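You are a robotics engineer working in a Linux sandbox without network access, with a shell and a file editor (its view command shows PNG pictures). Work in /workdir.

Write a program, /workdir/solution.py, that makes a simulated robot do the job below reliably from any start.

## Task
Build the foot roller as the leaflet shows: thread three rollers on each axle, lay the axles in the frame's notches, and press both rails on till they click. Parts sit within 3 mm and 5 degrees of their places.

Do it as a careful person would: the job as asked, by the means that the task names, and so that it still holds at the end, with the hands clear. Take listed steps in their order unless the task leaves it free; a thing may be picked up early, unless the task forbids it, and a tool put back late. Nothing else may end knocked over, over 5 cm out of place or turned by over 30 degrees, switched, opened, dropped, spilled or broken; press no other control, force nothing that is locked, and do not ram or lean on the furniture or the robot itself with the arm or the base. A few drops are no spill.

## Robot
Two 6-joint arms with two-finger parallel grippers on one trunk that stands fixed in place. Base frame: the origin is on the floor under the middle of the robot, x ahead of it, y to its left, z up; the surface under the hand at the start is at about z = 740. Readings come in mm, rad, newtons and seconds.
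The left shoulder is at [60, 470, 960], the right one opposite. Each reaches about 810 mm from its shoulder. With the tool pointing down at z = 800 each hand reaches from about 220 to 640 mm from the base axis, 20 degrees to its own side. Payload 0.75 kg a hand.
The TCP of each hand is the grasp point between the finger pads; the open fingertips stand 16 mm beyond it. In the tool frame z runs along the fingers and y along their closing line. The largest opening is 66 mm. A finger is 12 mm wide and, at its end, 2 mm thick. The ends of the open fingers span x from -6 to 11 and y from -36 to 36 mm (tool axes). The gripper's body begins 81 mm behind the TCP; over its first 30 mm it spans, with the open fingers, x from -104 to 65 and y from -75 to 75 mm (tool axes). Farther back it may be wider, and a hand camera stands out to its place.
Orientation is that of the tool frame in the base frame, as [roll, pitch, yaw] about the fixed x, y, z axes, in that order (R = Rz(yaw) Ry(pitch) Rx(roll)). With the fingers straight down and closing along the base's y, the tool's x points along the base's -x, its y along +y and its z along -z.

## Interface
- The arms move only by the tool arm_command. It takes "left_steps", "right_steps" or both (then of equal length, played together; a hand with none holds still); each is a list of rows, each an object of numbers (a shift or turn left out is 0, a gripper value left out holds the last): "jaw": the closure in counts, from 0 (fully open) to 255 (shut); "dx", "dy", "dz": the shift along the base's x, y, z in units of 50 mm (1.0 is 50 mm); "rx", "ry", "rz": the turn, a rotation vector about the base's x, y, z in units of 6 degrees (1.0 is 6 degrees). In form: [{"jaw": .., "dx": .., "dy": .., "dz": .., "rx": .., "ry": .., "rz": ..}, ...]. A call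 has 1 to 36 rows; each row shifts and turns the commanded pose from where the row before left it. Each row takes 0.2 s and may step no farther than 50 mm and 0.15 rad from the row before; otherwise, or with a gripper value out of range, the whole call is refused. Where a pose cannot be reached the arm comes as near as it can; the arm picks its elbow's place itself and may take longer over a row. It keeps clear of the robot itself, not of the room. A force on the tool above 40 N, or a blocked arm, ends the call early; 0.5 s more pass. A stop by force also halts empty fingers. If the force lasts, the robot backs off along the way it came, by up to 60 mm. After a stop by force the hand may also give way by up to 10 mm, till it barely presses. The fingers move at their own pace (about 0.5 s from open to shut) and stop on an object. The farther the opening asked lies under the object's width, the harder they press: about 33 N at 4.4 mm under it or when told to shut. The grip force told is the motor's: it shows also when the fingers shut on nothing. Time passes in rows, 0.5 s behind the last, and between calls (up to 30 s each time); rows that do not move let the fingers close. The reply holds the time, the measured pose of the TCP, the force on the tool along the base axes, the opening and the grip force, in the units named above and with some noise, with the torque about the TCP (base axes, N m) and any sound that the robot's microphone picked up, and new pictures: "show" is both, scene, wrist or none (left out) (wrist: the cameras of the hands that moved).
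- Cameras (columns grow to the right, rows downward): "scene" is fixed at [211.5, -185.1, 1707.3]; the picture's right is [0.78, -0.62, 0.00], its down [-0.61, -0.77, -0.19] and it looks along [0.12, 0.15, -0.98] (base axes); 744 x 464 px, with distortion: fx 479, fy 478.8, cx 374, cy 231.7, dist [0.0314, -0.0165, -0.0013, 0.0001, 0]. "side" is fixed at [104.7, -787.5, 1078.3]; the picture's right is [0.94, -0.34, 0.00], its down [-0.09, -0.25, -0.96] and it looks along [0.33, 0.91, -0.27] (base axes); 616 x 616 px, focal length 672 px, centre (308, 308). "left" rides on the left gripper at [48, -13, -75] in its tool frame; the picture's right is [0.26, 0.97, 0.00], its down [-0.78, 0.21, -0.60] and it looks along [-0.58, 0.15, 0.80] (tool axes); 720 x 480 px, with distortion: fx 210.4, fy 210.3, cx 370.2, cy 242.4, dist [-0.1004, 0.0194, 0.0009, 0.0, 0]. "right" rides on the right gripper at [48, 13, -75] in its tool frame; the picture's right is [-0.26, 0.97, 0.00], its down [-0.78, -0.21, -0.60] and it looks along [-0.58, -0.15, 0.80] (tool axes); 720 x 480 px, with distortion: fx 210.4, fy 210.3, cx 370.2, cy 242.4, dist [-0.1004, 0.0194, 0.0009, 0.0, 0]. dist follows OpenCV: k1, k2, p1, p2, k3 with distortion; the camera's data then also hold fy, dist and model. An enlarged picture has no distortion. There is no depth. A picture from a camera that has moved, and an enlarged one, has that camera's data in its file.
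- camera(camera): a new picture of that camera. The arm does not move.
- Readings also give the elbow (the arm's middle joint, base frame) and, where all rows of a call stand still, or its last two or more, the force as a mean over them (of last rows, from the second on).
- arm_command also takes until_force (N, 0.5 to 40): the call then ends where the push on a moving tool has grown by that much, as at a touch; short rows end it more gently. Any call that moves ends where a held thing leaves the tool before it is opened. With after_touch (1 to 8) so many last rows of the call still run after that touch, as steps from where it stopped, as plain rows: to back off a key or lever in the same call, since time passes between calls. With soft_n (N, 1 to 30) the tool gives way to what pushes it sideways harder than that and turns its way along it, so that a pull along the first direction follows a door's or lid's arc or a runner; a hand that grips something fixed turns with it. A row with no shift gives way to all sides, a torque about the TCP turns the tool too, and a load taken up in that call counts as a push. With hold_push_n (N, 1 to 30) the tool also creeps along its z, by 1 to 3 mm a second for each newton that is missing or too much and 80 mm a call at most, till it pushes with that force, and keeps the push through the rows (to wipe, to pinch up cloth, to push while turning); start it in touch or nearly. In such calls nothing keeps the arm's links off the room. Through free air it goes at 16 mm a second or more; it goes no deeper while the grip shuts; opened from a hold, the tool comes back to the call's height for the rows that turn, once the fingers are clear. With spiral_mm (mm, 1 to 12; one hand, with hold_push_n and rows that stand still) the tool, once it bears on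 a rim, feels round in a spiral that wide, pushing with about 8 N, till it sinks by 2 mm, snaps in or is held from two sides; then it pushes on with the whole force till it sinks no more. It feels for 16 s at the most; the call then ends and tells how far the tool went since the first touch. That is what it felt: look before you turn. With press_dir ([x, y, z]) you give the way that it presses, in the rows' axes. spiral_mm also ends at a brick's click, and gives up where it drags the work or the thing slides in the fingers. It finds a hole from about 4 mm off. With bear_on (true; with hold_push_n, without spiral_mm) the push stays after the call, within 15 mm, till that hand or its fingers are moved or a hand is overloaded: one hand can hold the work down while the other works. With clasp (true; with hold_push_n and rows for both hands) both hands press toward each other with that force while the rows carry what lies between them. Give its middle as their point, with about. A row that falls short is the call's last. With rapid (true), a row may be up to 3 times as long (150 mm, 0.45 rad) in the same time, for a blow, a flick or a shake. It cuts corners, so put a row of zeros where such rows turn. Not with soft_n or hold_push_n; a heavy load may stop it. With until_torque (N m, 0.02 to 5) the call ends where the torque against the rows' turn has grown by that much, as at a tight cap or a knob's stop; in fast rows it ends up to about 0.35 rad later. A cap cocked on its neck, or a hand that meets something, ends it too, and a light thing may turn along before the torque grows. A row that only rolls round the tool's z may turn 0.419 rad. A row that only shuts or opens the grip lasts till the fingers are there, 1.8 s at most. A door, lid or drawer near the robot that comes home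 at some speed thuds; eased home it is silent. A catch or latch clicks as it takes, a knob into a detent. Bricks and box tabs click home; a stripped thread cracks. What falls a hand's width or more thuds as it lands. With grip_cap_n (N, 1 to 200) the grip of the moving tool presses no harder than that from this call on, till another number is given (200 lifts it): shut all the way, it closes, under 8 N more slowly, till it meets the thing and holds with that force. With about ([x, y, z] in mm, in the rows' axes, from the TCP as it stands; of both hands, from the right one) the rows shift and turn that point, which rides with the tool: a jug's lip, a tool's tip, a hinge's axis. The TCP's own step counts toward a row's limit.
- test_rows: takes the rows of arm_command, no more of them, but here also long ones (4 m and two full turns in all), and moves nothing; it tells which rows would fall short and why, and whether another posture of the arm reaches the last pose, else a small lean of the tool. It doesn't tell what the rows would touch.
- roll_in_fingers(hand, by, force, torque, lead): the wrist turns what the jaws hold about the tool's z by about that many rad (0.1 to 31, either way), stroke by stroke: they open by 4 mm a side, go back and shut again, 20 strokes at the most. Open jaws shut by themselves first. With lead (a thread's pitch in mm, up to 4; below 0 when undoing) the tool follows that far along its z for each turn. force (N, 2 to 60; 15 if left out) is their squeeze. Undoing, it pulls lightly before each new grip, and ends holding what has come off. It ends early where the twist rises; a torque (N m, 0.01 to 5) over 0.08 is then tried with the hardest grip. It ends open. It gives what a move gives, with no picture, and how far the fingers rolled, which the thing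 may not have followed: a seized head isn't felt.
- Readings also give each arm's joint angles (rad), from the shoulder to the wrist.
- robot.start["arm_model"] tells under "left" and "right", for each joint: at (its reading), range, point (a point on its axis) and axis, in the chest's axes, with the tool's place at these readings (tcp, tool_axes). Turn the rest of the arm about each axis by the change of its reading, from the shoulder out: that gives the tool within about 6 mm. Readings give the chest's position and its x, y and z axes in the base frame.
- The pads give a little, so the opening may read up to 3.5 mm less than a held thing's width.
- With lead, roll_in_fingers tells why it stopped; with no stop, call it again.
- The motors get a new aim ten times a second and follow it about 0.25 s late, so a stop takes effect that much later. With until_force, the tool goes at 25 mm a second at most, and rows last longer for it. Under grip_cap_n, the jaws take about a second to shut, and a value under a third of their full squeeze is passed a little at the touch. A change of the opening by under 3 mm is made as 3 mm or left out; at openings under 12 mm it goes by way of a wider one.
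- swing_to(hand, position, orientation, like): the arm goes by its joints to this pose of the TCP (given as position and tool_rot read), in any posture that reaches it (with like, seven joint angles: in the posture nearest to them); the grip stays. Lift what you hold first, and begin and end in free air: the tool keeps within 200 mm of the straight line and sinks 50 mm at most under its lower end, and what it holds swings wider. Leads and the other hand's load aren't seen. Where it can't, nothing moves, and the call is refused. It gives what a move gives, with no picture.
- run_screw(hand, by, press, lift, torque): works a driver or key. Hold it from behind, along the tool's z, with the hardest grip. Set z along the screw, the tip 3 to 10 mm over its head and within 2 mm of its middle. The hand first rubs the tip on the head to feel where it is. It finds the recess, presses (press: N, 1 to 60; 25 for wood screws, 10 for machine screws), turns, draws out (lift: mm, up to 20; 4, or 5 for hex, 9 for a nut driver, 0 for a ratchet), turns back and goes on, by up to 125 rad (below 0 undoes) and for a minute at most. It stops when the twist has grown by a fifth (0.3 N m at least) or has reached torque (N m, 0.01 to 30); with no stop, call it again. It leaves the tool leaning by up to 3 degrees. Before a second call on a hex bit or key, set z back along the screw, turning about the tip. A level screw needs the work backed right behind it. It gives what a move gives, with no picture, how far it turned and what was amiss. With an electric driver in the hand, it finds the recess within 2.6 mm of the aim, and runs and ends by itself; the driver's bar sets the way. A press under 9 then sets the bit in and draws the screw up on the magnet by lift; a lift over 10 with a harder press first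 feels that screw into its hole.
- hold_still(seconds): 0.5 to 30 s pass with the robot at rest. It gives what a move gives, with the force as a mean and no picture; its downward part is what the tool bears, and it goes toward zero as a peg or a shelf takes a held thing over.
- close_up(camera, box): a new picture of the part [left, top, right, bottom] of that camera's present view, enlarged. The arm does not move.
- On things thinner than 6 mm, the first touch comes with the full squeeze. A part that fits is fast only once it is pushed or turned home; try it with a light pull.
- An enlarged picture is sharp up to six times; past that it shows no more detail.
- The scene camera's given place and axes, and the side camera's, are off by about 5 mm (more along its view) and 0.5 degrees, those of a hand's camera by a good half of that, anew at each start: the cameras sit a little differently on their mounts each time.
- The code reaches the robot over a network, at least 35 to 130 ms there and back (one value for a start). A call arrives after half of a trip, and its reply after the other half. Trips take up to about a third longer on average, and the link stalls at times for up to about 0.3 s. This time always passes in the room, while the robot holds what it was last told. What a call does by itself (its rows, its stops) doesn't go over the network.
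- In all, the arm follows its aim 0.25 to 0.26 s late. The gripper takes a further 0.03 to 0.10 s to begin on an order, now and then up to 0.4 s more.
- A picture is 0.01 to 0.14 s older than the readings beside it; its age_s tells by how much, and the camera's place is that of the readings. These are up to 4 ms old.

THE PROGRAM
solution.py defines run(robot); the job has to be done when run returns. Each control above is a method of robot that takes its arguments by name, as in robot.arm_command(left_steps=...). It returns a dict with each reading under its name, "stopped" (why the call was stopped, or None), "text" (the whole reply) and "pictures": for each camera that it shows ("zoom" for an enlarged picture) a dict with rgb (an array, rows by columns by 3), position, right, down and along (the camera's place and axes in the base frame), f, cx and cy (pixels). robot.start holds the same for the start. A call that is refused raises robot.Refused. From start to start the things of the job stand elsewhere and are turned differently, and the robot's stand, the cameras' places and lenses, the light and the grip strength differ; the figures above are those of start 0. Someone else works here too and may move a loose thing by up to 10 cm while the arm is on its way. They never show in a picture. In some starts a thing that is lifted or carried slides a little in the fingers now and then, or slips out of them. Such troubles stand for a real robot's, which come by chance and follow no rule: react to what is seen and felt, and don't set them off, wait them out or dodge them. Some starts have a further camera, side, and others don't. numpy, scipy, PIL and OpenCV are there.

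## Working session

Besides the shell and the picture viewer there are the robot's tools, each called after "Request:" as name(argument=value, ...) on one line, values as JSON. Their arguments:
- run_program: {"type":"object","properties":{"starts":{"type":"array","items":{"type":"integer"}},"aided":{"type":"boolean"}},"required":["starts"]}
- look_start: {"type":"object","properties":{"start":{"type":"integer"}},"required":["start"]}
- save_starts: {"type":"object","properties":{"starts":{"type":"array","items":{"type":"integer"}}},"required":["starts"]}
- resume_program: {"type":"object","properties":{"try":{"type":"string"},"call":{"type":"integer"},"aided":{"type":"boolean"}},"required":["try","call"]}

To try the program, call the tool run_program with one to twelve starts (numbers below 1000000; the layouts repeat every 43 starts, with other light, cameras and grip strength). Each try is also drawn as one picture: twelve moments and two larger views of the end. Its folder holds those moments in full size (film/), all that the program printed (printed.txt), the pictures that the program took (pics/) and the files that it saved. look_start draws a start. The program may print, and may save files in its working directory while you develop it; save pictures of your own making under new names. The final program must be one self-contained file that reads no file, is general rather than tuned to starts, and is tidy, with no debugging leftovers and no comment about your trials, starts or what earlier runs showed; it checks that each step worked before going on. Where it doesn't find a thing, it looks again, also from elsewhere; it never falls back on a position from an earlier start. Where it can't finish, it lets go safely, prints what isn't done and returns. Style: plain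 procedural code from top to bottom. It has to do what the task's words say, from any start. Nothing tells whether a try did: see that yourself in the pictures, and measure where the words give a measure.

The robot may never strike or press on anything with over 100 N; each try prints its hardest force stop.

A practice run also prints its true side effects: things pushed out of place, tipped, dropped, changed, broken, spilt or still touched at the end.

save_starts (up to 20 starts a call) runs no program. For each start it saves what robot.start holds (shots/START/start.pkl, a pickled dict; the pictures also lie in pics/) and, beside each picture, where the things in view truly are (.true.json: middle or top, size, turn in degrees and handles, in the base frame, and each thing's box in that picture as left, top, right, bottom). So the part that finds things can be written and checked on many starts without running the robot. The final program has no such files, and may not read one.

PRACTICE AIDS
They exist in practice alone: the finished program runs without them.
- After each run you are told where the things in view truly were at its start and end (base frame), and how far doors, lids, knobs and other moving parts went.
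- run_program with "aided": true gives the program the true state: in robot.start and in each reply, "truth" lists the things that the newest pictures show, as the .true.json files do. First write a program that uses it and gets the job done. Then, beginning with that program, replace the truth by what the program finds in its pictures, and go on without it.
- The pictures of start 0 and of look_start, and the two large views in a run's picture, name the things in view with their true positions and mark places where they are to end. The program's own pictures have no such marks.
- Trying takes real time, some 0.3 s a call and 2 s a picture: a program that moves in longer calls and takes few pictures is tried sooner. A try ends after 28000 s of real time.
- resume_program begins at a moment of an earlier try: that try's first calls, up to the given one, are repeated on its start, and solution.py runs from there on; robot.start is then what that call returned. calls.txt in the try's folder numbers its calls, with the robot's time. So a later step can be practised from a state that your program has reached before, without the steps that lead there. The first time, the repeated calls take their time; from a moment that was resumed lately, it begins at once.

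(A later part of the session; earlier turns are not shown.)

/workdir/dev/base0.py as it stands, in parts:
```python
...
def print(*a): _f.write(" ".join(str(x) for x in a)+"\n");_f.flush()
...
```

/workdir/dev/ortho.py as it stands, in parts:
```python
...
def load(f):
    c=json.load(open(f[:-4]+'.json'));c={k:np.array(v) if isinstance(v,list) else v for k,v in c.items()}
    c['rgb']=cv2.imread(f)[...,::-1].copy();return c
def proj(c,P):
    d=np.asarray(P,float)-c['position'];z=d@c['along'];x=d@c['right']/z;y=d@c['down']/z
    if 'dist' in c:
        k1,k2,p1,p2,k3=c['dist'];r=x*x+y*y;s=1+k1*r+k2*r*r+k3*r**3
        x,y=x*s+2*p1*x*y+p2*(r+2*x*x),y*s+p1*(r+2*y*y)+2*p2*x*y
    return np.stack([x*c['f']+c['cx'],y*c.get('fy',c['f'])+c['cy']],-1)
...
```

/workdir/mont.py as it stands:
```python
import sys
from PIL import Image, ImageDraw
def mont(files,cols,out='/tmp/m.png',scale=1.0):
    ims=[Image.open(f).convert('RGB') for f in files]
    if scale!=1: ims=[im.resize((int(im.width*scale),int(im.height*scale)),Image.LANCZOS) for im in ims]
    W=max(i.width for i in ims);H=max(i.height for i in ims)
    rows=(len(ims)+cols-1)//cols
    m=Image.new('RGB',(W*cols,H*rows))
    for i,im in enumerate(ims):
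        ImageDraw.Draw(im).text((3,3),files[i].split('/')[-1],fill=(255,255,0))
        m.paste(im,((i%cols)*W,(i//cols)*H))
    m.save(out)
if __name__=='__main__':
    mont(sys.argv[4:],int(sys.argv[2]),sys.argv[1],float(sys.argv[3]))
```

View /tmp/m.png

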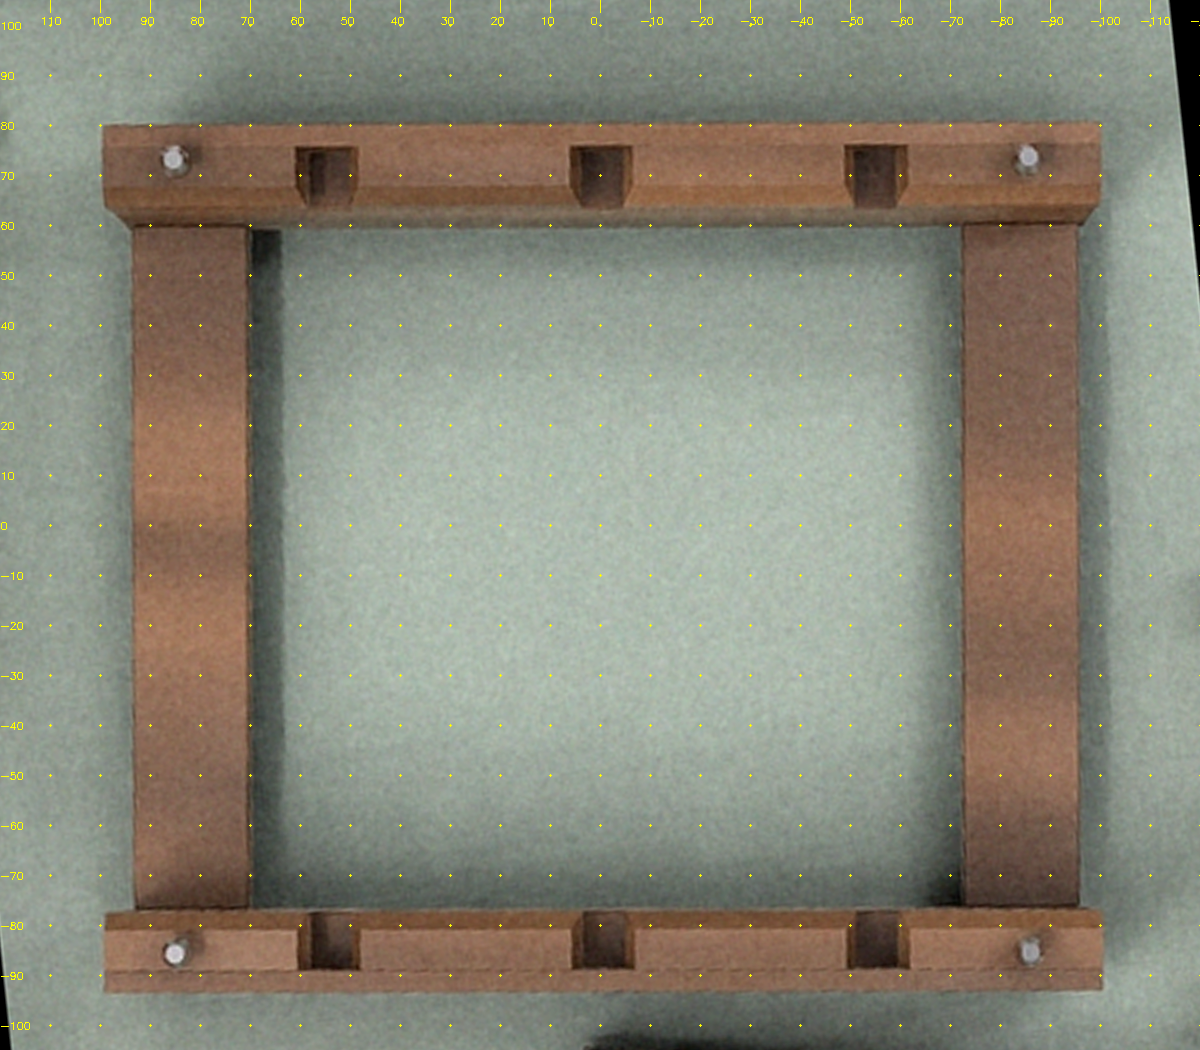

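View /tmp/m2.png

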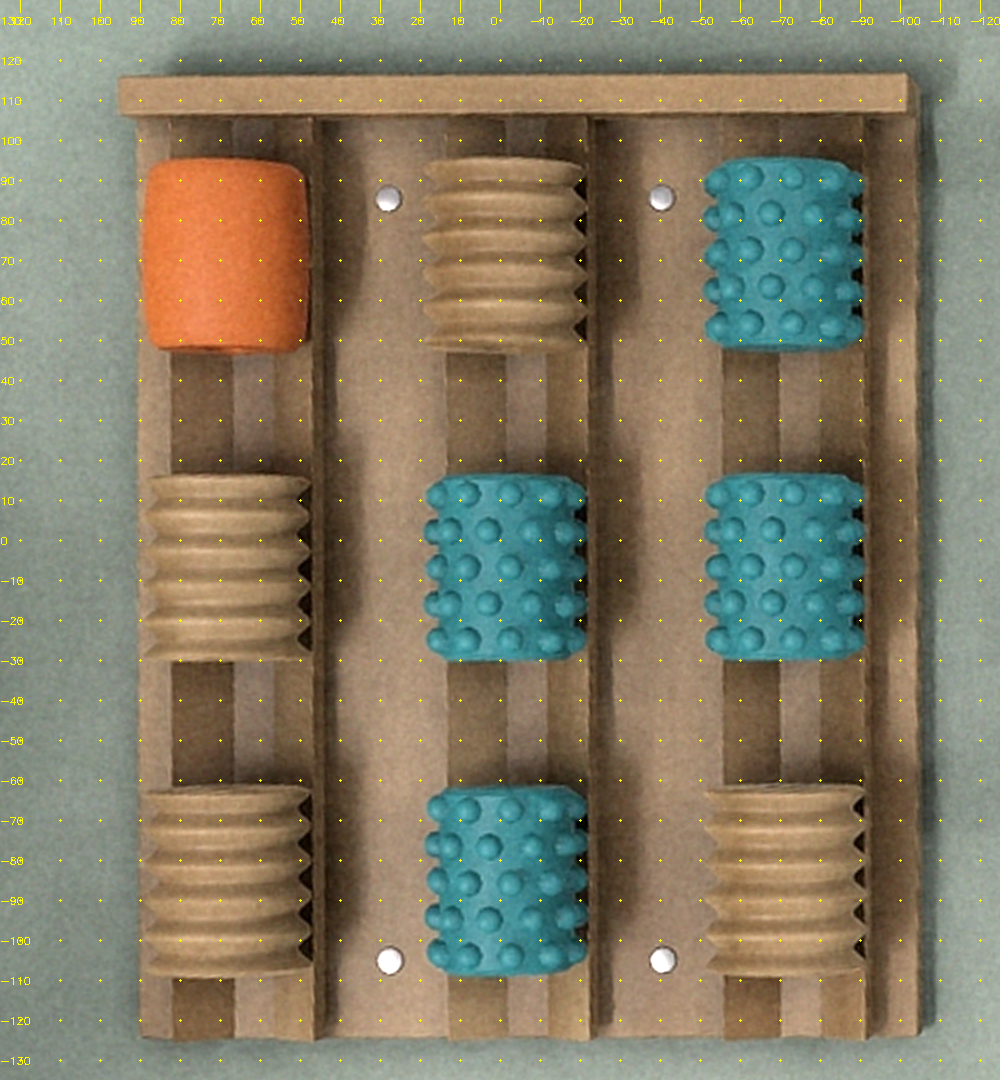

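View /tmp/m3.png

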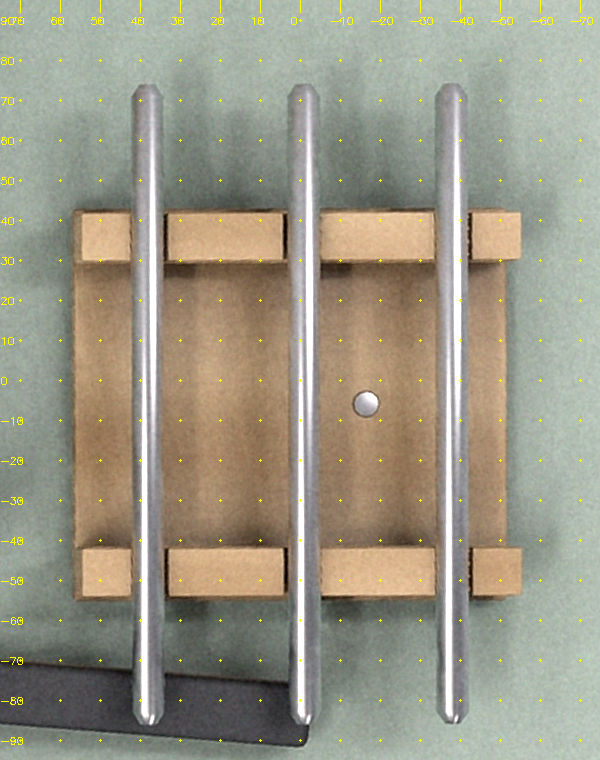

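```bash
mkdir -p /workdir/src; cd /workdir; cat > dev/vis0.py <<'E'
import numpy as np, cv2
from scipy.spatial import ConvexHull
from scipy.spatial.transform import Rotation
TABLE=740.
COLOURS={'mat':(150,170,155),'wood':(150,120,85),'brown':(105,72,52),'teal':(35,115,125),'orange':(215,105,48),'black':(52,53,56),'steel':(135,136,140),'robot':(45,46,48)}
def features(rgb):
    g=np.log(np.asarray(rgb,np.float32)+12)
    return np.stack([g[...,0]-g[...,1],g[...,2]-g[...,1],0.25*g.mean(-1)],-1)
KINDS=list(COLOURS);TINT=features(np.array([COLOURS[k] for k in KINDS]))
def solid(points,kind):
    hull=ConvexHull(np.array(points,float));pts=hull.points;eq=hull.equations
    edges=[(np.delete(s,k),i,j) for i,s in enumerate(hull.simplices) for k,j in enumerate(hull.neighbors[i]) if j>i and eq[i,:3]@eq[j,:3]<0.99999]
    return dict(kind=KINDS.index(kind),planes=np.unique(eq.round(6),axis=0),ends=np.array([pts[e[0]] for e in edges]),faces=np.array([[eq[e[1]],eq[e[2]]] for e in edges]),mid=pts.mean(0),radius=np.linalg.norm(pts-pts.mean(0),axis=1).max())
def box(xs,ys,zs,kind): return solid([(x,y,z) for x in xs for y in ys for z in zs],kind)
def turned(profile,kind,n=28):
    a=np.arange(n)*2*np.pi/n
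    return solid([(x,r*np.cos(t),r*np.sin(t)) for x,r in profile for t in a],kind)
def pose(p=(0,0,0),rot=(0,0,0)):
    T=np.eye(4);T[:3,:3]=Rotation.from_rotvec(np.radians(rot)).as_matrix();T[:3,3]=p;return T
def twist(T): return np.r_[T[:3,3],np.degrees(Rotation.from_matrix(T[:3,:3]).as_rotvec())]
def inv(T): return np.linalg.inv(T)
def tr(T,P): return np.asarray(P)@T[:3,:3].T+T[:3,3]
def camT(c):
    T=np.eye(4);T[:3,:3]=Rotation.from_matrix(np.array([c['right'],c['down'],c['along']]).T).as_matrix();T[:3,3]=c['position'];return T
def project(c,P):
    z=np.maximum(P[...,2],1e-3);x=P[...,0]/z;y=P[...,1]/z
    if c.get('dist') is not None:
        k1,k2,p1,p2,k3=c['dist'];r=x*x+y*y;s=1+k1*r+k2*r*r+k3*r**3
        x,y=x*s+2*p1*x*y+p2*(r+2*x*x),y*s+p1*(r+2*y*y)+2*p2*x*y
    return np.stack([x*c['f']+c['cx']-.5,y*c.get('fy',c['f'])+c['cy']-.5],-1)
def first_hit(eye,P,bodies):
    D=P-eye;best=np.full(len(P),np.inf);kind=np.zeros(len(P),int);U=D/np.linalg.norm(D,axis=1)[:,None]
    for T,shape in bodies:
        o=T[:3,:3].T@(eye-T[:3,3]);d=D@T[:3,:3];u=U@T[:3,:3]
        for s in shape:
            m=s['mid']-o;i=np.nonzero(m@m-(u@m)**2<s['radius']**2)[0]
            if not len(i):continue
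            den=d[i]@s['planes'][:,:3].T;t=-(s['planes'][:,:3]@o+s['planes'][:,3])/np.where(np.abs(den)<1e-9,1e-9,den)
            t0=np.where(den<0,t,0).max(1);t1=np.where(den>=0,t,np.inf).min(1)
            h=(t0<t1)&(t0<best[i]);best[i[h]]=t0[h];kind[i[h]]=s['kind']
    return best,kind
def outline(c,C,T,shape,bodies,gap=7):
    eye=C[:3,3];o=T[:3,:3].T@(eye-T[:3,3]);Ps=[];Ns=[];Ks=[]
    for s in shape:
        side=s['faces']@np.r_[o,1]>0;m=side[:,0]!=side[:,1]
        if not m.any():continue
        a,b=s['ends'][m,0],s['ends'][m,1];n=np.cross(a-o,b-o);area=np.linalg.norm(n,axis=1);n/=area[:,None]+1e-9
        n*=np.sign(n@(o-s['mid']))[:,None]
        L=np.r_[0,np.cumsum(np.arctan2(area,((a-o)*(b-o)).sum(1))*c['f']/gap)];t=np.arange(.5,L[-1]);i=np.searchsorted(L,t)-1
        w=((t-L[i])/(L[i+1]-L[i]))[:,None];Ps.append(a[i]*(1-w)+b[i]*w);Ns.append(n[i]);Ks.append(np.full(len(i),s['kind']))
    P=tr(T,np.vstack(Ps));N=np.vstack(Ns)@T[:3,:3].T;K=np.concatenate(Ks)
    Q=tr(inv(C),P);u=project(c,Q);H,W=c['rgb'].shape[:2]
    m=(Q[:,2]>10)&(np.hypot(Q[:,0],Q[:,1])<2.4*Q[:,2])&(u[:,0]>4)&(u[:,0]<W-5)&(u[:,1]>4)&(u[:,1]<H-5)
    P,N,K=P[m],N[m],K[m];d=np.linalg.norm(P-eye,axis=1)[:,None];off=N*d*2.5/c['f']
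    t,k=first_hit(eye,np.vstack([P-off*.2,P+off]),bodies);n=len(P)
    m=(t[:n]>1-6/d[:,0])&(k[:n]==K)&(k[n:]!=K)&(k[n:]!=KINDS.index('robot'))&(t[n:]>1-3/d[:,0])
    return P[m],N[m],TINT[K[m]]-TINT[k[n:][m]]
def profiles(c,u,n,step,reach):
    if 'feat' not in c:c['feat']=cv2.GaussianBlur(features(c['rgb']),(0,0),.7)
    w=2 if reach<12 else 3
    s=np.arange(-reach-w,reach+w+1);t=np.array([-2,0,2]);tg=n[:,::-1]*[1,-1]
    X=(u[:,None,None]+s[:,None,None]*n[:,None,None]+t[:,None]*tg[:,None,None]).astype(np.float32).reshape(len(u),-1,2)
    F=cv2.remap(c['feat'],X[...,0],X[...,1],cv2.INTER_LINEAR,borderMode=cv2.BORDER_REPLICATE).reshape(len(u),len(s),3,3).mean(2)
    D=sum(F[:,w-k:len(s)-w-k]-F[:,w+k:len(s)-w+k] for k in range(1,w+1))/w
    size=np.linalg.norm(step,axis=1)[:,None];along=(D*step[:,None]).sum(2)/size
    cos=along/(np.linalg.norm(D,axis=2)+1e-6)
    sc=np.clip(along/size,0,None)*np.clip((cos-.5)/.35,0,1)
    l,m,r=along[:,:-2],along[:,1:-1],along[:,2:]
    peak=(m>l)&(m>=r)&(sc[:,1:-1]>.2)
    at=s[w+1:-w-1]+np.clip(.5*(l-r)/np.minimum(l-2*m+r,-1e-6),-.5,.5)
    return at,np.where(peak,np.minimum(sc[:,1:-1],.7)/.7,0)
def world(t): return t['T'] if t.get('on') is None else world(t['on'])@t['T']
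def chain(t): return [] if t is None else [t]+chain(t.get('on'))
def fit(views,things,free,reaches=(30,12,6,4),draw=None):
    """views: (picture, camera node, things to use); free: list of (node, sigma6)"""
    start=[n['T'].copy() for n,_ in free];sig=np.concatenate([s for _,s in free]).astype(float);x=np.zeros(len(sig))
    for reach in reaches:
        Js=[];As=[];Ws=[];info=[]
        bodies=[(world(t),t['shape']) for t in things]
        for c,cam,use in views:
            C=world(cam);Ci=inv(C)
            for t in use:
                P,N,step=outline(c,C,world(t),t['shape'],bodies)
                if len(P)<3:continue
                Q=tr(Ci,P);u=project(c,Q)
                G=np.stack([(project(c,Q+.01*Ci[:3,k])-u)*100 for k in range(3)],-1)
                tg=np.einsum('nij,nj->ni',G,np.cross(N,P-C[:3,3]));n=tg[:,::-1]*[1,-1];n/=np.linalg.norm(n,axis=1)[:,None]
                g=np.einsum('ni,nij->nj',n,G);sg=np.sign((g*N).sum(1))[:,None];n*=sg;g*=sg
                Jm=np.zeros((len(P),len(x)))
                for k,(node,_) in enumerate(free):
                    s=any(node is e for e in chain(t))-any(node is e for e in chain(cam))
                    if s:
                        F=world(node);Jm[:,6*k:6*k+6]=s*np.hstack([g@F[:3,:3],np.radians(np.cross(P-F[:3,3],g)@F[:3,:3])])
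                at,w=profiles(c,u,n,step,reach);Js.append(Jm*sig);As.append(at);Ws.append(w);info.append((c,t,u,n))
        if not Js:return None
        Jm,A,W=np.vstack(Js),np.vstack(As),np.vstack(Ws);dx=np.zeros(len(x))
        for width in np.geomspace(reach*.6,max(.8,reach/10),14):
            r=A-(Jm@dx)[:,None];p=W*np.exp(-.5*(r/width)**2);tot=p.sum(1)
            e=(p*r).sum(1)/(tot+1e-9);w=tot/(tot+.15)/(6*width**2)
            Hs=(Jm.T*w)@Jm+np.eye(len(x));dx+=np.linalg.solve(Hs,Jm.T@(w*e)-x-dx)
        x+=dx
        for k,(node,_) in enumerate(free):
            d=(x*sig)[6*k:6*k+6];node['T']=start[k]@pose(d[:3],d[3:])
    r=A-(Jm@dx)[:,None];p=W*np.exp(-.5*(r/1.2)**2);hit=p.max(1)>.3;e=r[np.arange(len(r)),p.argmax(1)]
    out=[];i=0
    for c,t,u,n in info:
        out.append(dict(c=c,t=t,u=u+n*(Jm@dx)[i:i+len(u),None],n=n,hit=hit[i:i+len(u)],e=e[i:i+len(u)]));i+=len(u)
    return dict(parts=out,share=hit.mean(),count=hit.sum(),rms=np.sqrt((e[hit]**2).mean()) if hit.any() else 9,sd=np.sqrt(np.diag(np.linalg.inv(Hs)))*sig)
def drawfit(res,c,s=2):
    im=cv2.resize(c['rgb'][...,::-1],None,fx=s,fy=s,interpolation=cv2.INTER_CUBIC)
    for p in res['parts']:
        if p['c'] is c:
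            for u,h in zip(p['u'],p['hit']):cv2.circle(im,tuple(int(v) for v in ((u+.5)*s-.5)*16),24,(0,255,0) if h else (0,0,255),-1,cv2.LINE_AA,4)
    return im
def frame_shape(foot=3,top=44,bar=15,b0=72,b1=96,ch=4):
    S=[]
    for s in(1,-1):
        S.append(solid([(x,s*y,z) for x in(-100,100) for y,z in((71,foot),(87,foot),(87,top),(71+ch,top),(71,top-ch))],'brown'))
        S.append(box((s*b0,s*b1),(-71,71),(foot,bar),'brown'))
    return S
def rack_shape(x0=-118,x1=122,hw=98,t=6,stop=21,r0=5,r1=19,rh=18):
    S=[box((x0,x1),(-hw,hw),(0,t),'wood'),box((x1-10,x1),(-hw,hw),(t,stop),'wood')]
    for y in(-70,0,70):
        for s in(1,-1): S.append(solid([(x,y+s*a,z) for x in(x0,x1-10) for a,z in((r0,t),(r1,t),(r1,rh))],'wood'))
    return S
def stand_shape(hx=48,hy=55,t=6,top=22):
    return [box((-hx,hx),(-hy,hy),(0,t),'wood')]+[box((s*(hx-12),s*hx),(-hy,hy),(t,top),'wood') for s in(1,-1)]
AXLE=[turned([(-80,2.3),(-77.5,4),(77.5,4),(80,2.3)],'steel',20)]
RAIL=[box((-100,100),(-8,8),(0,9),'brown'),box((-99,99),(-7.5,7.5),(9,14),'black')]
ROLL={'knobbly':[turned([(-23,16.5),(-21,18.3),(21,18.3),(23,16.5)],'teal')],'smooth':[turned([(-23,16),(-21,18),(-10,19.6),(0,20),(10,19.6),(21,18),(23,16)],'orange')],'ribbed':[turned([(-23,18),(23,18)],'wood')]}
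def finger(s):
    return [solid([(x,s*y,z) for x,y,z in [(-4,0,17),(7,0,17),(-4,3,17),(7,3,17),(-36,0,-50),(26,0,-50),(-36,32,-50),(26,32,-50)]],'robot'),box((-36,26),(0,s*32),(-85,-40),'robot')]
E
cat > dev/an4.py <<'E'
import sys,pickle,glob,time;sys.path.insert(0,'dev')
from vis0 import *
from ortho import load
np.set_printoptions(precision=2,suppress=True,linewidth=170)
def scene_from_truth(T):
    th=[];get=lambda n:[t for t in T if t['name']==n]
    f=get('roller frame')[0];th.append(dict(name='frame',shape=frame_shape(),T=pose(f['centre'][:2]+[TABLE],(0,0,f['yaw']))))
    sm=get('smooth roller')[0]['centre'];o=np.array([sm[0]-508,sm[1]-225,0])
    th.append(dict(name='rack',shape=rack_shape(),T=pose(o+[430,155,TABLE])))
    th.append(dict(name='stand',shape=stand_shape(),T=pose(o+[420,-270,TABLE])))
    for t in T:
        if t['name'].endswith(' roller'):th.append(dict(name=t['name'],shape=ROLL[t['name'].split()[0]],T=pose(t['centre'])))
        if t['name']=='roller axle':th.append(dict(name='axle',shape=AXLE,T=pose(t['centre'])))
        if t['name']=='keeper rail':th.append(dict(name='rail',shape=RAIL,T=pose(t['centre'][:2]+[TABLE],(0,0,t['yaw']))))
    return th
def readT(r,h):
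    T=np.eye(4);T[:3,:3]=Rotation.from_euler('xyz',r[h+'_tool_rot']).as_matrix();T[:3,3]=r[h+'_position'];return T
def views(run):
    L=pickle.load(open(run+'/log.pkl','rb'));files={}
    for f in sorted(glob.glob(run+'/pics/*.png')):
        if '/000_' not in f:files.setdefault(f.split('_')[-1][:-4],[]).append(f)
    for n,tag,r,pics,cmd in L:
        for k in pics: yield n,tag,k,r,files[k].pop(0)
if __name__=='__main__':
  out={}
  for s in (1,3,7):
    run=f'runs/006_start{s}';T={}
    for f in glob.glob(f'shots/{s}/pics/*.true.json'):
        import json
        for t in json.load(open(f))['things']:T[(t['name'],tuple(t['centre']))]=t
    th=scene_from_truth(list(T.values()));last={}
    for n,tag,h,r,f in views(run):
        if h not in('left','right'):continue
        c=load(f);R=readT(r,h);hand=dict(T=R@last.get(h,np.eye(4)));cam=dict(on=hand,T=inv(R)@camT(c))
        fing=[dict(on=hand,shape=finger(k),T=pose((0,k*33,0))) for k in(1,-1)]
        t0=time.time()
        res=fit([(c,cam,[t for t in th if t['name']!='axle'])],th+fing,[(hand,[10]*3+[3]*3)],(40,30,20,12,6,4))
        E=inv(R)@hand['T']
        if res['share']>.6:last[h]=E
        w=twist(E);
        if s==1:print(n,h,R[:3,3],'err world',R[:3,:3]@w[:3],R[:3,:3]@w[3:],'share %.2f n %d rms %.2f t %.1f'%(res['share'],res['count'],res['rms'],time.time()-t0))
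        out.setdefault((s,h),[]).append((n,r,hand['T'],res['share'],res['sd']))
        cv2.imwrite(f'/tmp/fit_{s}_{n}_{h}.png',drawfit(res,c))
  pickle.dump(out,open('/tmp/errs.pkl','wb'))
E
python3 dev/an4.py
```

```text
7 right [ 405.2 -244.3  870.2] err world [ 0.31 -3.08 -0.49] [ 0.35  0.   -3.64] share 0.75 n 114 rms 0.62 t 0.1
7 left [417.7 160.8 869.3] err world [-3.62 -2.72 -2.83] [ 0.46 -3.56 -1.96] share 0.62 n 118 rms 0.73 t 0.1
8 right [ 367.5 -283.2  847.5] err world [ 3.27 -3.91  0.6 ] [ 0.58  0.37 -4.13] share 0.71 n 99 rms 0.63 t 0.1
8 left [378.5 198.  845. ] err world [ -2.27 -14.52  -1.2 ] [ 0.01 -2.67 -3.17] share 0.58 n 92 rms 0.68 t 0.1
9 right [ 422.5 -202.6  860.8] err world [ 3.74 -0.89  0.14] [ 0.74  1.5  -3.34] share 0.72 n 161 rms 0.65 t 0.1
9 left [435.3 121.1 859.3] err world [ -7.41 -11.75  -2.02] [ 1.04 -2.15 -2.53] share 0.68 n 154 rms 0.82 t 0.1
10 right [ 375.3 -272.   892.8] err world [-1.2  -1.81 -0.27] [-0.07  0.71 -3.16] share 0.75 n 83 rms 0.65 t 0.1
10 left [384.9 188.2 889.2] err world [-0.19 -6.27 -6.8 ] [ 1.82 -3.59 -1.54] share 0.67 n 95 rms 0.58 t 0.1
11 right [ 376.6 -214.8  881.1] err world [ 2.47  0.38 -0.08] [ 0.39  0.34 -3.34] share 0.77 n 201 rms 0.57 t 0.1
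11 left [388.9 129.8 879.9] err world [-2.13 -3.03 -3.73] [ 1.35 -3.67 -1.6 ] share 0.74 n 182 rms 0.81 t 0.1
12 right [ 409.6 -240.8  865.8] err world [4.33 1.94 1.41] [ 1.13  1.41 -3.12] share 0.77 n 209 rms 0.73 t 0.2
12 left [416.8 158.6 854.1] err world [-3.69 -3.05 -8.46] [ 1.81 -1.47 -2.54] share 0.65 n 139 rms 0.78 t 0.2
13 right [ 345.9 -244.8  924.4] err world [ 3.12 -2.5   1.43] [ 0.38  1.01 -3.28] share 0.70 n 154 rms 0.68 t 0.1
13 left [357.6 159.4 924.4] err world [-0.37 -6.   -3.09] [ 0.85 -3.59 -1.89] share 0.73 n 152 rms 0.69 t 0.1
14 right [ 388.8 -241.   855. ] err world [ 5.37 -5.68 -0.87] [ 1.26  1.   -3.45] share 0.66 n 122 rms 0.59 t 0.1
14 left [399.1 155.4 854.5] err world [ -6.3  -17.48  -0.79] [ 0.2  -2.29 -3.32] share 0.57 n 121 rms 0.77 t 0.1
15 right [ 405.6 -243.3  881.4] err world [-2.57 -1.8   1.96] [ 0.9   0.31 -3.72] share 0.82 n 142 rms 0.62 t 0.1
15 left [416.7 158.9 879.9] err world [ 2.34 -7.39 -4.31] [ 2.35 -2.84 -1.68] share 0.72 n 123 rms 0.68 t 0.1
16 right [ 407.2 -241.8  873.7] err world [ 0.18 -2.9  -0.33] [ 0.34 -0.01 -3.65] share 0.81 n 122 rms 0.68 t 0.1
16 left [418.  156.7 871.9] err world [-3.34 -3.21 -2.99] [ 0.44 -3.77 -1.87] share 0.61 n 116 rms 0.72 t 0.1
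18 right [ 407.3 -241.1  873. ] err world [ 0.34 -2.62 -0.22] [ 0.32 -0.05 -3.68] share 0.80 n 122 rms 0.66 t 0.1
18 left [417.2 156.9 871.4] err world [-3.76 -3.4  -3.43] [ 0.75 -3.84 -1.83] share 0.62 n 114 rms 0.72 t 0.1
20 right [ 409.  -243.8  872.6] err world [ 0.67 -3.25 -0.66] [ 0.36  0.11 -3.64] share 0.71 n 102 rms 0.63 t 0.1
20 left [418.  160.2 871.1] err world [-3.45 -3.54 -3.04] [ 0.74 -3.89 -1.86] share 0.64 n 119 rms 0.73 t 0.1
22 right [ 405.8 -244.   864.2] err world [ 0.17 -2.98 -0.42] [ 0.28 -0.11 -3.72] share 0.80 n 117 rms 0.63 t 0.1
22 left [415.1 161.4 858. ] err world [-3.31 -3.8  -2.97] [ 0.83 -3.7  -1.97] share 0.65 n 123 rms 0.77 t 0.1
24 right [ 409.5 -241.3  874.4] err world [ 0.83 -2.51 -0.14] [ 0.4   0.08 -3.59] share 0.78 n 117 rms 0.65 t 0.1
24 left [419.2 157.9 873.4] err world [-3.47 -3.58 -2.79] [ 0.66 -3.79 -1.84] share 0.62 n 121 rms 0.76 t 0.1
26 right [ 405.9 -243.8  871.2] err world [ 0.52 -2.71 -0.6 ] [ 0.35  0.04 -3.63] share 0.77 n 113 rms 0.63 t 0.1
26 left [416.5 159.1 870.2] err world [-3.51 -3.6  -3.18] [ 0.7  -3.86 -1.85] share 0.62 n 115 rms 0.72 t 0.1
28 right [ 409.5 -240.7  874.7] err world [ 0.74 -2.59 -0.39] [ 0.37  0.05 -3.59] share 0.76 n 116 rms 0.64 t 0.1
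28 left [419.8 155.1 874.4] err world [-2.84 -6.08 -4.2 ] [ 1.87 -3.7  -1.64] share 0.64 n 118 rms 0.74 t 0.1
70 right [ 402.5 -114.7  868.9] err world [ 2.66 -2.53 -1.46] [ 0.65  1.16 -3.33] share 0.71 n 201 rms 0.58 t 0.1
71 right [362.6 -73.  849.7] err world [ 4.59 -4.7  -0.77] [ 1.18  1.48 -3.76] share 0.74 n 227 rms 0.63 t 0.1
72 right [ 422.1 -153.4  851.7] err world [ 4.17 -1.26 -0.65] [ 0.87  1.51 -3.21] share 0.73 n 189 rms 0.72 t 0.1
73 right [372.3 -85.5 898.8] err world [ 0.82 -5.67 -0.73] [ 1.33  2.18 -3.04] share 0.78 n 216 rms 0.64 t 0.1
74 right [ 371.8 -142.1  873.3] err world [ 4.15 -0.7  -0.34] [ 1.03  1.17 -3.31] share 0.81 n 221 rms 0.66 t 0.1
75 right [ 398.6 -113.9  859.4] err world [3.96 4.46 0.46] [ 1.21  1.68 -3.1 ] share 0.78 n 227 rms 0.58 t 0.2
76 right [ 341.8 -114.7  918.7] err world [ 3.11 -3.62 -1.21] [ 0.92  1.36 -3.4 ] share 0.84 n 274 rms 0.67 t 0.2
77 right [ 383.  -112.5  853.8] err world [ 6.08 -5.42 -1.56] [ 1.49  1.29 -3.81] share 0.71 n 214 rms 0.68 t 0.1
```

```bash
cd /workdir; python3 mont.py /tmp/m.png 2 0.68 /tmp/fit_1_8_left.png /tmp/fit_1_9_left.png /tmp/fit_1_8_right.png /tmp/fit_1_71_right.png
```

```text
(no output)
```

View /tmp/m.png

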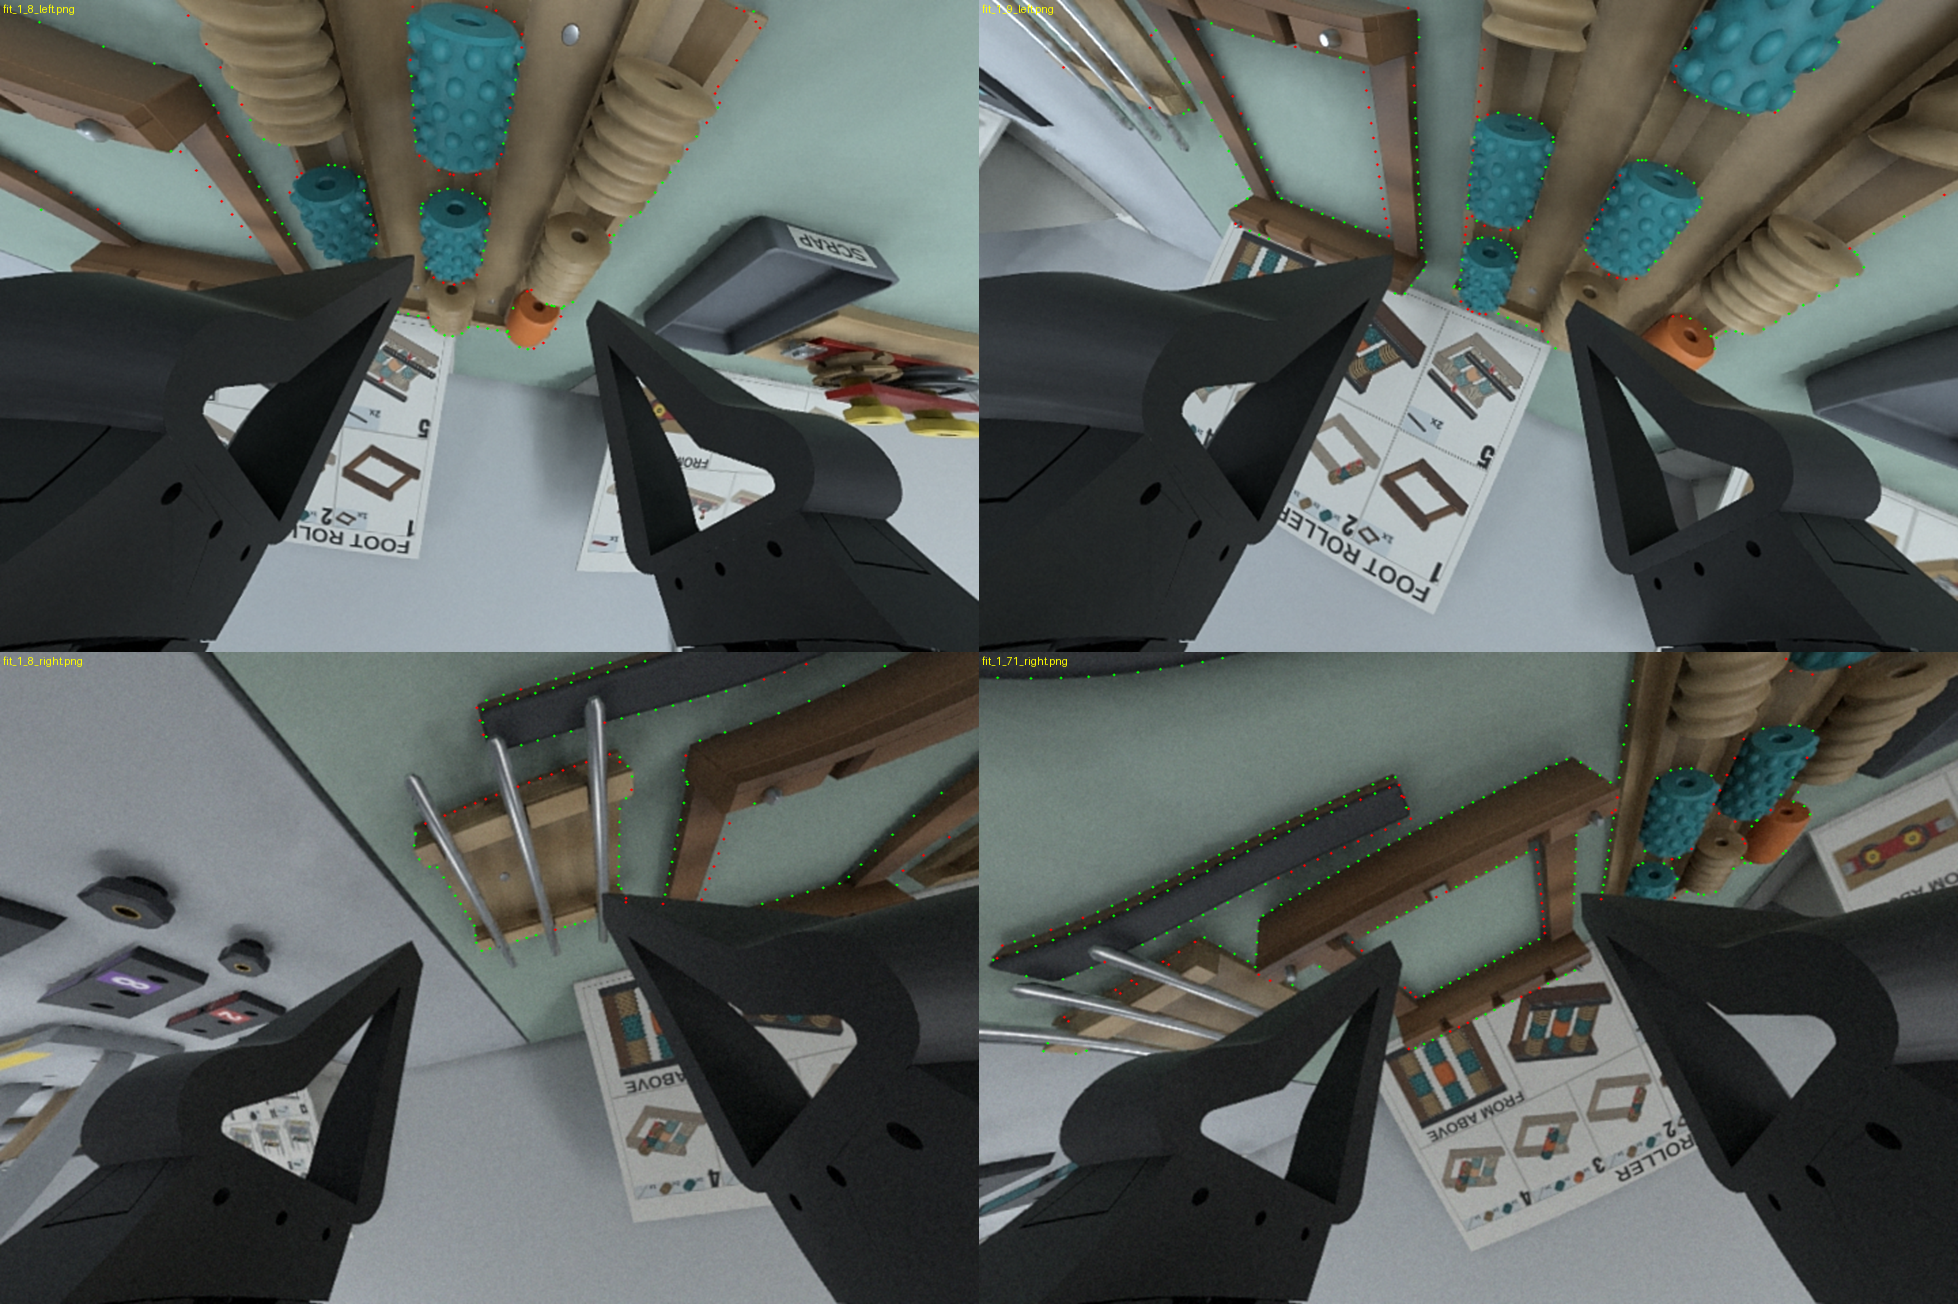

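```bash
cd /workdir; cat > dev/calshape.py <<'E'
import sys,pickle,glob,time,json;sys.path.insert(0,'dev')
from vis0 import *
from an4 import *
from scipy.spatial import cKDTree
par=dict(foot=3,top=44,bar=15,b0=72,b1=96,ch=4,fl=100,fw=87,fi=71,barfoot=3,x0=-118,x1=122,hw=98,t=6,stop=21,r1=19,rh=18,hx=48,hy=55,st=6,stop2=22,sx0=36,sx1=48,sy=55,scy=0,h1=9,rw=8,rl=100,bw=7.5,bl=99,bh=14,kr=18.3,ke=16.5,rr=18,sr=20,se=16,s2=18)
def shapes(p):
    F=[]
    for s in(1,-1):
        F.append(solid([(x,s*y,z) for x in(-p['fl'],p['fl']) for y,z in((p['fi'],p['foot']),(p['fw'],p['foot']),(p['fw'],p['top']),(p['fi']+p['ch'],p['top']),(p['fi'],p['top']-p['ch']))],'brown'))
        F.append(box((s*p['b0'],s*p['b1']),(-72,72),(p['barfoot'],p['bar']),'brown'))
    ys=lambda h:(p['scy']-h,p['scy']+h)
    return {'frame':F,'rack':rack_shape(p['x0'],p['x1'],p['hw'],p['t'],p['stop'],5,p['r1'],p['rh']),
      'stand':[box((-p['hx'],p['hx']),ys(p['hy']),(0,p['st']),'wood')]+[box((s*p['sx0'],s*p['sx1']),ys(p['sy']),(p['st']-1,p['stop2']),'wood') for s in(1,-1)],
      'rail':[box((-p['rl'],p['rl']),(-p['rw'],p['rw']),(0,p['h1']),'brown'),box((-p['bl'],p['bl']),(-p['bw'],p['bw']),(p['h1'],p['bh']),'black')],
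      'axle':AXLE,'knobbly roller':[turned([(-23,p['ke']),(-21,p['kr']),(21,p['kr']),(23,p['ke'])],'teal')],'ribbed roller':[turned([(-23,p['rr']),(23,p['rr'])],'wood')],
      'smooth roller':[turned([(-23,p['se']),(-21,p['s2']),(-10,p['sr']-.4),(0,p['sr']),(10,p['sr']-.4),(21,p['s2']),(23,p['se'])],'orange')]}
old=pickle.load(open('/tmp/errs.pkl','rb'));V=[];TH={}
for s in(1,3,7):
    T={}
    for f in glob.glob(f'shots/{s}/pics/*.true.json'):
        for t in json.load(open(f))['things']:T[(t['name'],tuple(t['centre']))]=t
    TH[s]=scene_from_truth(list(T.values()));sc=None
    for n,tag,h,r,f in views(f'runs/006_start{s}'):
        c=load(f)
        if h=='zoom':
            if sc is None:
                sc=dict(T=camT(c));fit([(c,sc,TH[s])],TH[s],[(sc,[5]*3+[.5]*3)],(40,20,10,5))
            V.append((s,c,sc,sc,[],r,n,h))
        if h not in('left','right') or 17<n<29:continue
        R=readT(r,h);hand=dict(T=[e[2] for e in old[s,h] if e[0]==n][0]);cam=dict(on=hand,T=inv(R)@camT(c))
        V.append((s,c,cam,hand,[dict(on=hand,shape=finger(k),T=pose((0,k*33,0))) for k in(1,-1)],r,n,h))
keys=list(par);K=len(keys)
nodes=[]
for v in V:
    if not any(v[3] is n for n in nodes):nodes.append(v[3])
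objs=[t for s in TH for t in TH[s] if t['name'] in('frame','rail')]
idx={id(n):K+1+6*i for i,n in enumerate(nodes+objs)};NP=K+1+6*len(nodes+objs);bias=0
for it,(reach,width) in enumerate([(12,5),(10,3),(8,2),(6,1.5),(5,1),(5,1),(5,.8)]):
    S0=shapes(par);SP=[shapes({**par,k:par[k]+.1}) for k in keys]
    dep={n:[k for k in range(K) if any(a['planes'].shape!=b['planes'].shape or np.abs(a['planes']-b['planes']).max()>1e-4 for a,b in zip(S0[n],SP[k][n]))] for n in S0}
    for s in TH:
        for t in TH[s]:t['shape']=S0[t['name']]
    H=np.zeros((NP,NP));b=np.zeros(NP);tot=0;hits=0;sq=0
    for s,c,cam,node,fing,*_ in V:
        bodies=[(world(t),t['shape']) for t in TH[s]+fing];C=world(cam);Ci=inv(C)
        for t in TH[s]:
            if t['name']=='axle':continue
            P,N,step=outline(c,C,t['T'],t['shape'],bodies)
            if len(P)<3:continue
            Q=tr(Ci,P);u=project(c,Q);G=np.stack([(project(c,Q+.01*Ci[:3,k])-u)*100 for k in range(3)],-1)
            tg=np.einsum('nij,nj->ni',G,np.cross(N,P-C[:3,3]));n=tg[:,::-1]*[1,-1];n/=np.linalg.norm(n,axis=1)[:,None]
            g=np.einsum('ni,nij->nj',n,G);sg=np.sign((g*N).sum(1))[:,None];n*=sg;g*=sg
            Jm=np.zeros((len(P),NP));Jm[:,K]=1
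            for nd,sg in((node,-1),(t,1)):
                if id(nd) in idx:
                    F=world(nd);Jm[:,idx[id(nd)]:idx[id(nd)]+6]=sg*np.hstack([g@F[:3,:3],np.radians(np.cross(P-F[:3,3],g)@F[:3,:3])])
            for k in dep[t['name']]:
                P2,N2,_=outline(c,C,t['T'],SP[k][t['name']],[(t['T'],SP[k][t['name']])],gap=2)
                P1,N1,_=outline(c,C,t['T'],t['shape'],[(t['T'],t['shape'])],gap=2)
                if len(P2)<1 or len(P1)<1:continue
                d,i=cKDTree(np.c_[P2,N2*30]).query(np.c_[P,N*30]);d1,i1=cKDTree(np.c_[P1,N1*30]).query(np.c_[P,N*30])
                v=((P2[i]-P1[i1])*g).sum(1)/.1;Jm[:,k]=np.where((d<6)&(d1<6)&(np.abs(v)<1.6*np.linalg.norm(g,axis=1)),v,0)
            at,W=profiles(c,u,n,step,reach);r=at-bias;p=W*np.exp(-.5*(r/width)**2);T_=p.sum(1);e=(p*r).sum(1)/(T_+1e-9);w=T_/(T_+.15)
            H+=(Jm.T*w)@Jm;b+=Jm.T@(w*e);tot+=len(w);hits+=w.sum();sq+=(w*e*e).sum()
    pr=np.r_[np.full(K,2.),1,np.tile([.01,.01,.01,.05,.05,.05],len(nodes)),np.tile([1,1,1e6,1e6,1e6,1],len(objs))]
    d=np.linalg.solve(H+np.diag(pr),b)*1.3
    for k,key in enumerate(keys):par[key]+=d[k]
    bias+=d[K]
    for n in nodes+objs:i=idx[id(n)];n['T']=n['T']@pose(d[i:i+3],d[i+3:i+6])
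    print(it,'hit %.2f rms %.2f bias %.2f'%(hits/tot,np.sqrt(sq/hits),bias))
print({k:round(float(v),1) for k,v in par.items()})
pickle.dump([(s,h,n,r,node['T']) for s,c,cam,node,f,r,n,h in V],open('/tmp/errs2.pkl','wb'))
E
time python3 dev/calshape.py
```

```text
0 hit 0.77 rms 1.88 bias -0.21
1 hit 0.75 rms 0.89 bias -0.34
2 hit 0.75 rms 0.66 bias -0.30
3 hit 0.74 rms 0.59 bias -0.31
4 hit 0.71 rms 0.52 bias -0.35
5 hit 0.72 rms 0.51 bias -0.36
6 hit 0.70 rms 0.47 bias -0.37
{'foot': 3.0, 'top': 43.9, 'bar': 11.9, 'b0': 74.2, 'b1': 98.5, 'ch': 3.6, 'fl': 100.2, 'fw': 87.4, 'fi': 71.1, 'barfoot': 2.9, 'x0': -120.3, 'x1': 125.7, 'hw': 100.2, 't': 7.8, 'stop': 20.6, 'r1': 18.0, 'rh': 17.4, 'hx': 50.0, 'hy': 56.0, 'st': -0.5, 'stop2': 19.5, 'sx0': 35.5, 'sx1': 49.6, 'sy': 55.7, 'scy': -1.7, 'h1': 9.5, 'rw': 8.1, 'rl': 100.3, 'bw': 8.4, 'bl': 100.5, 'bh': 10.7, 'kr': 19.0, 'ke': 15.1, 'rr': 19.5, 'sr': 20.4, 'se': 16.8, 's2': 18.7}
real	1m21.039s
user	2m34.306s
sys	0m0.797s
```

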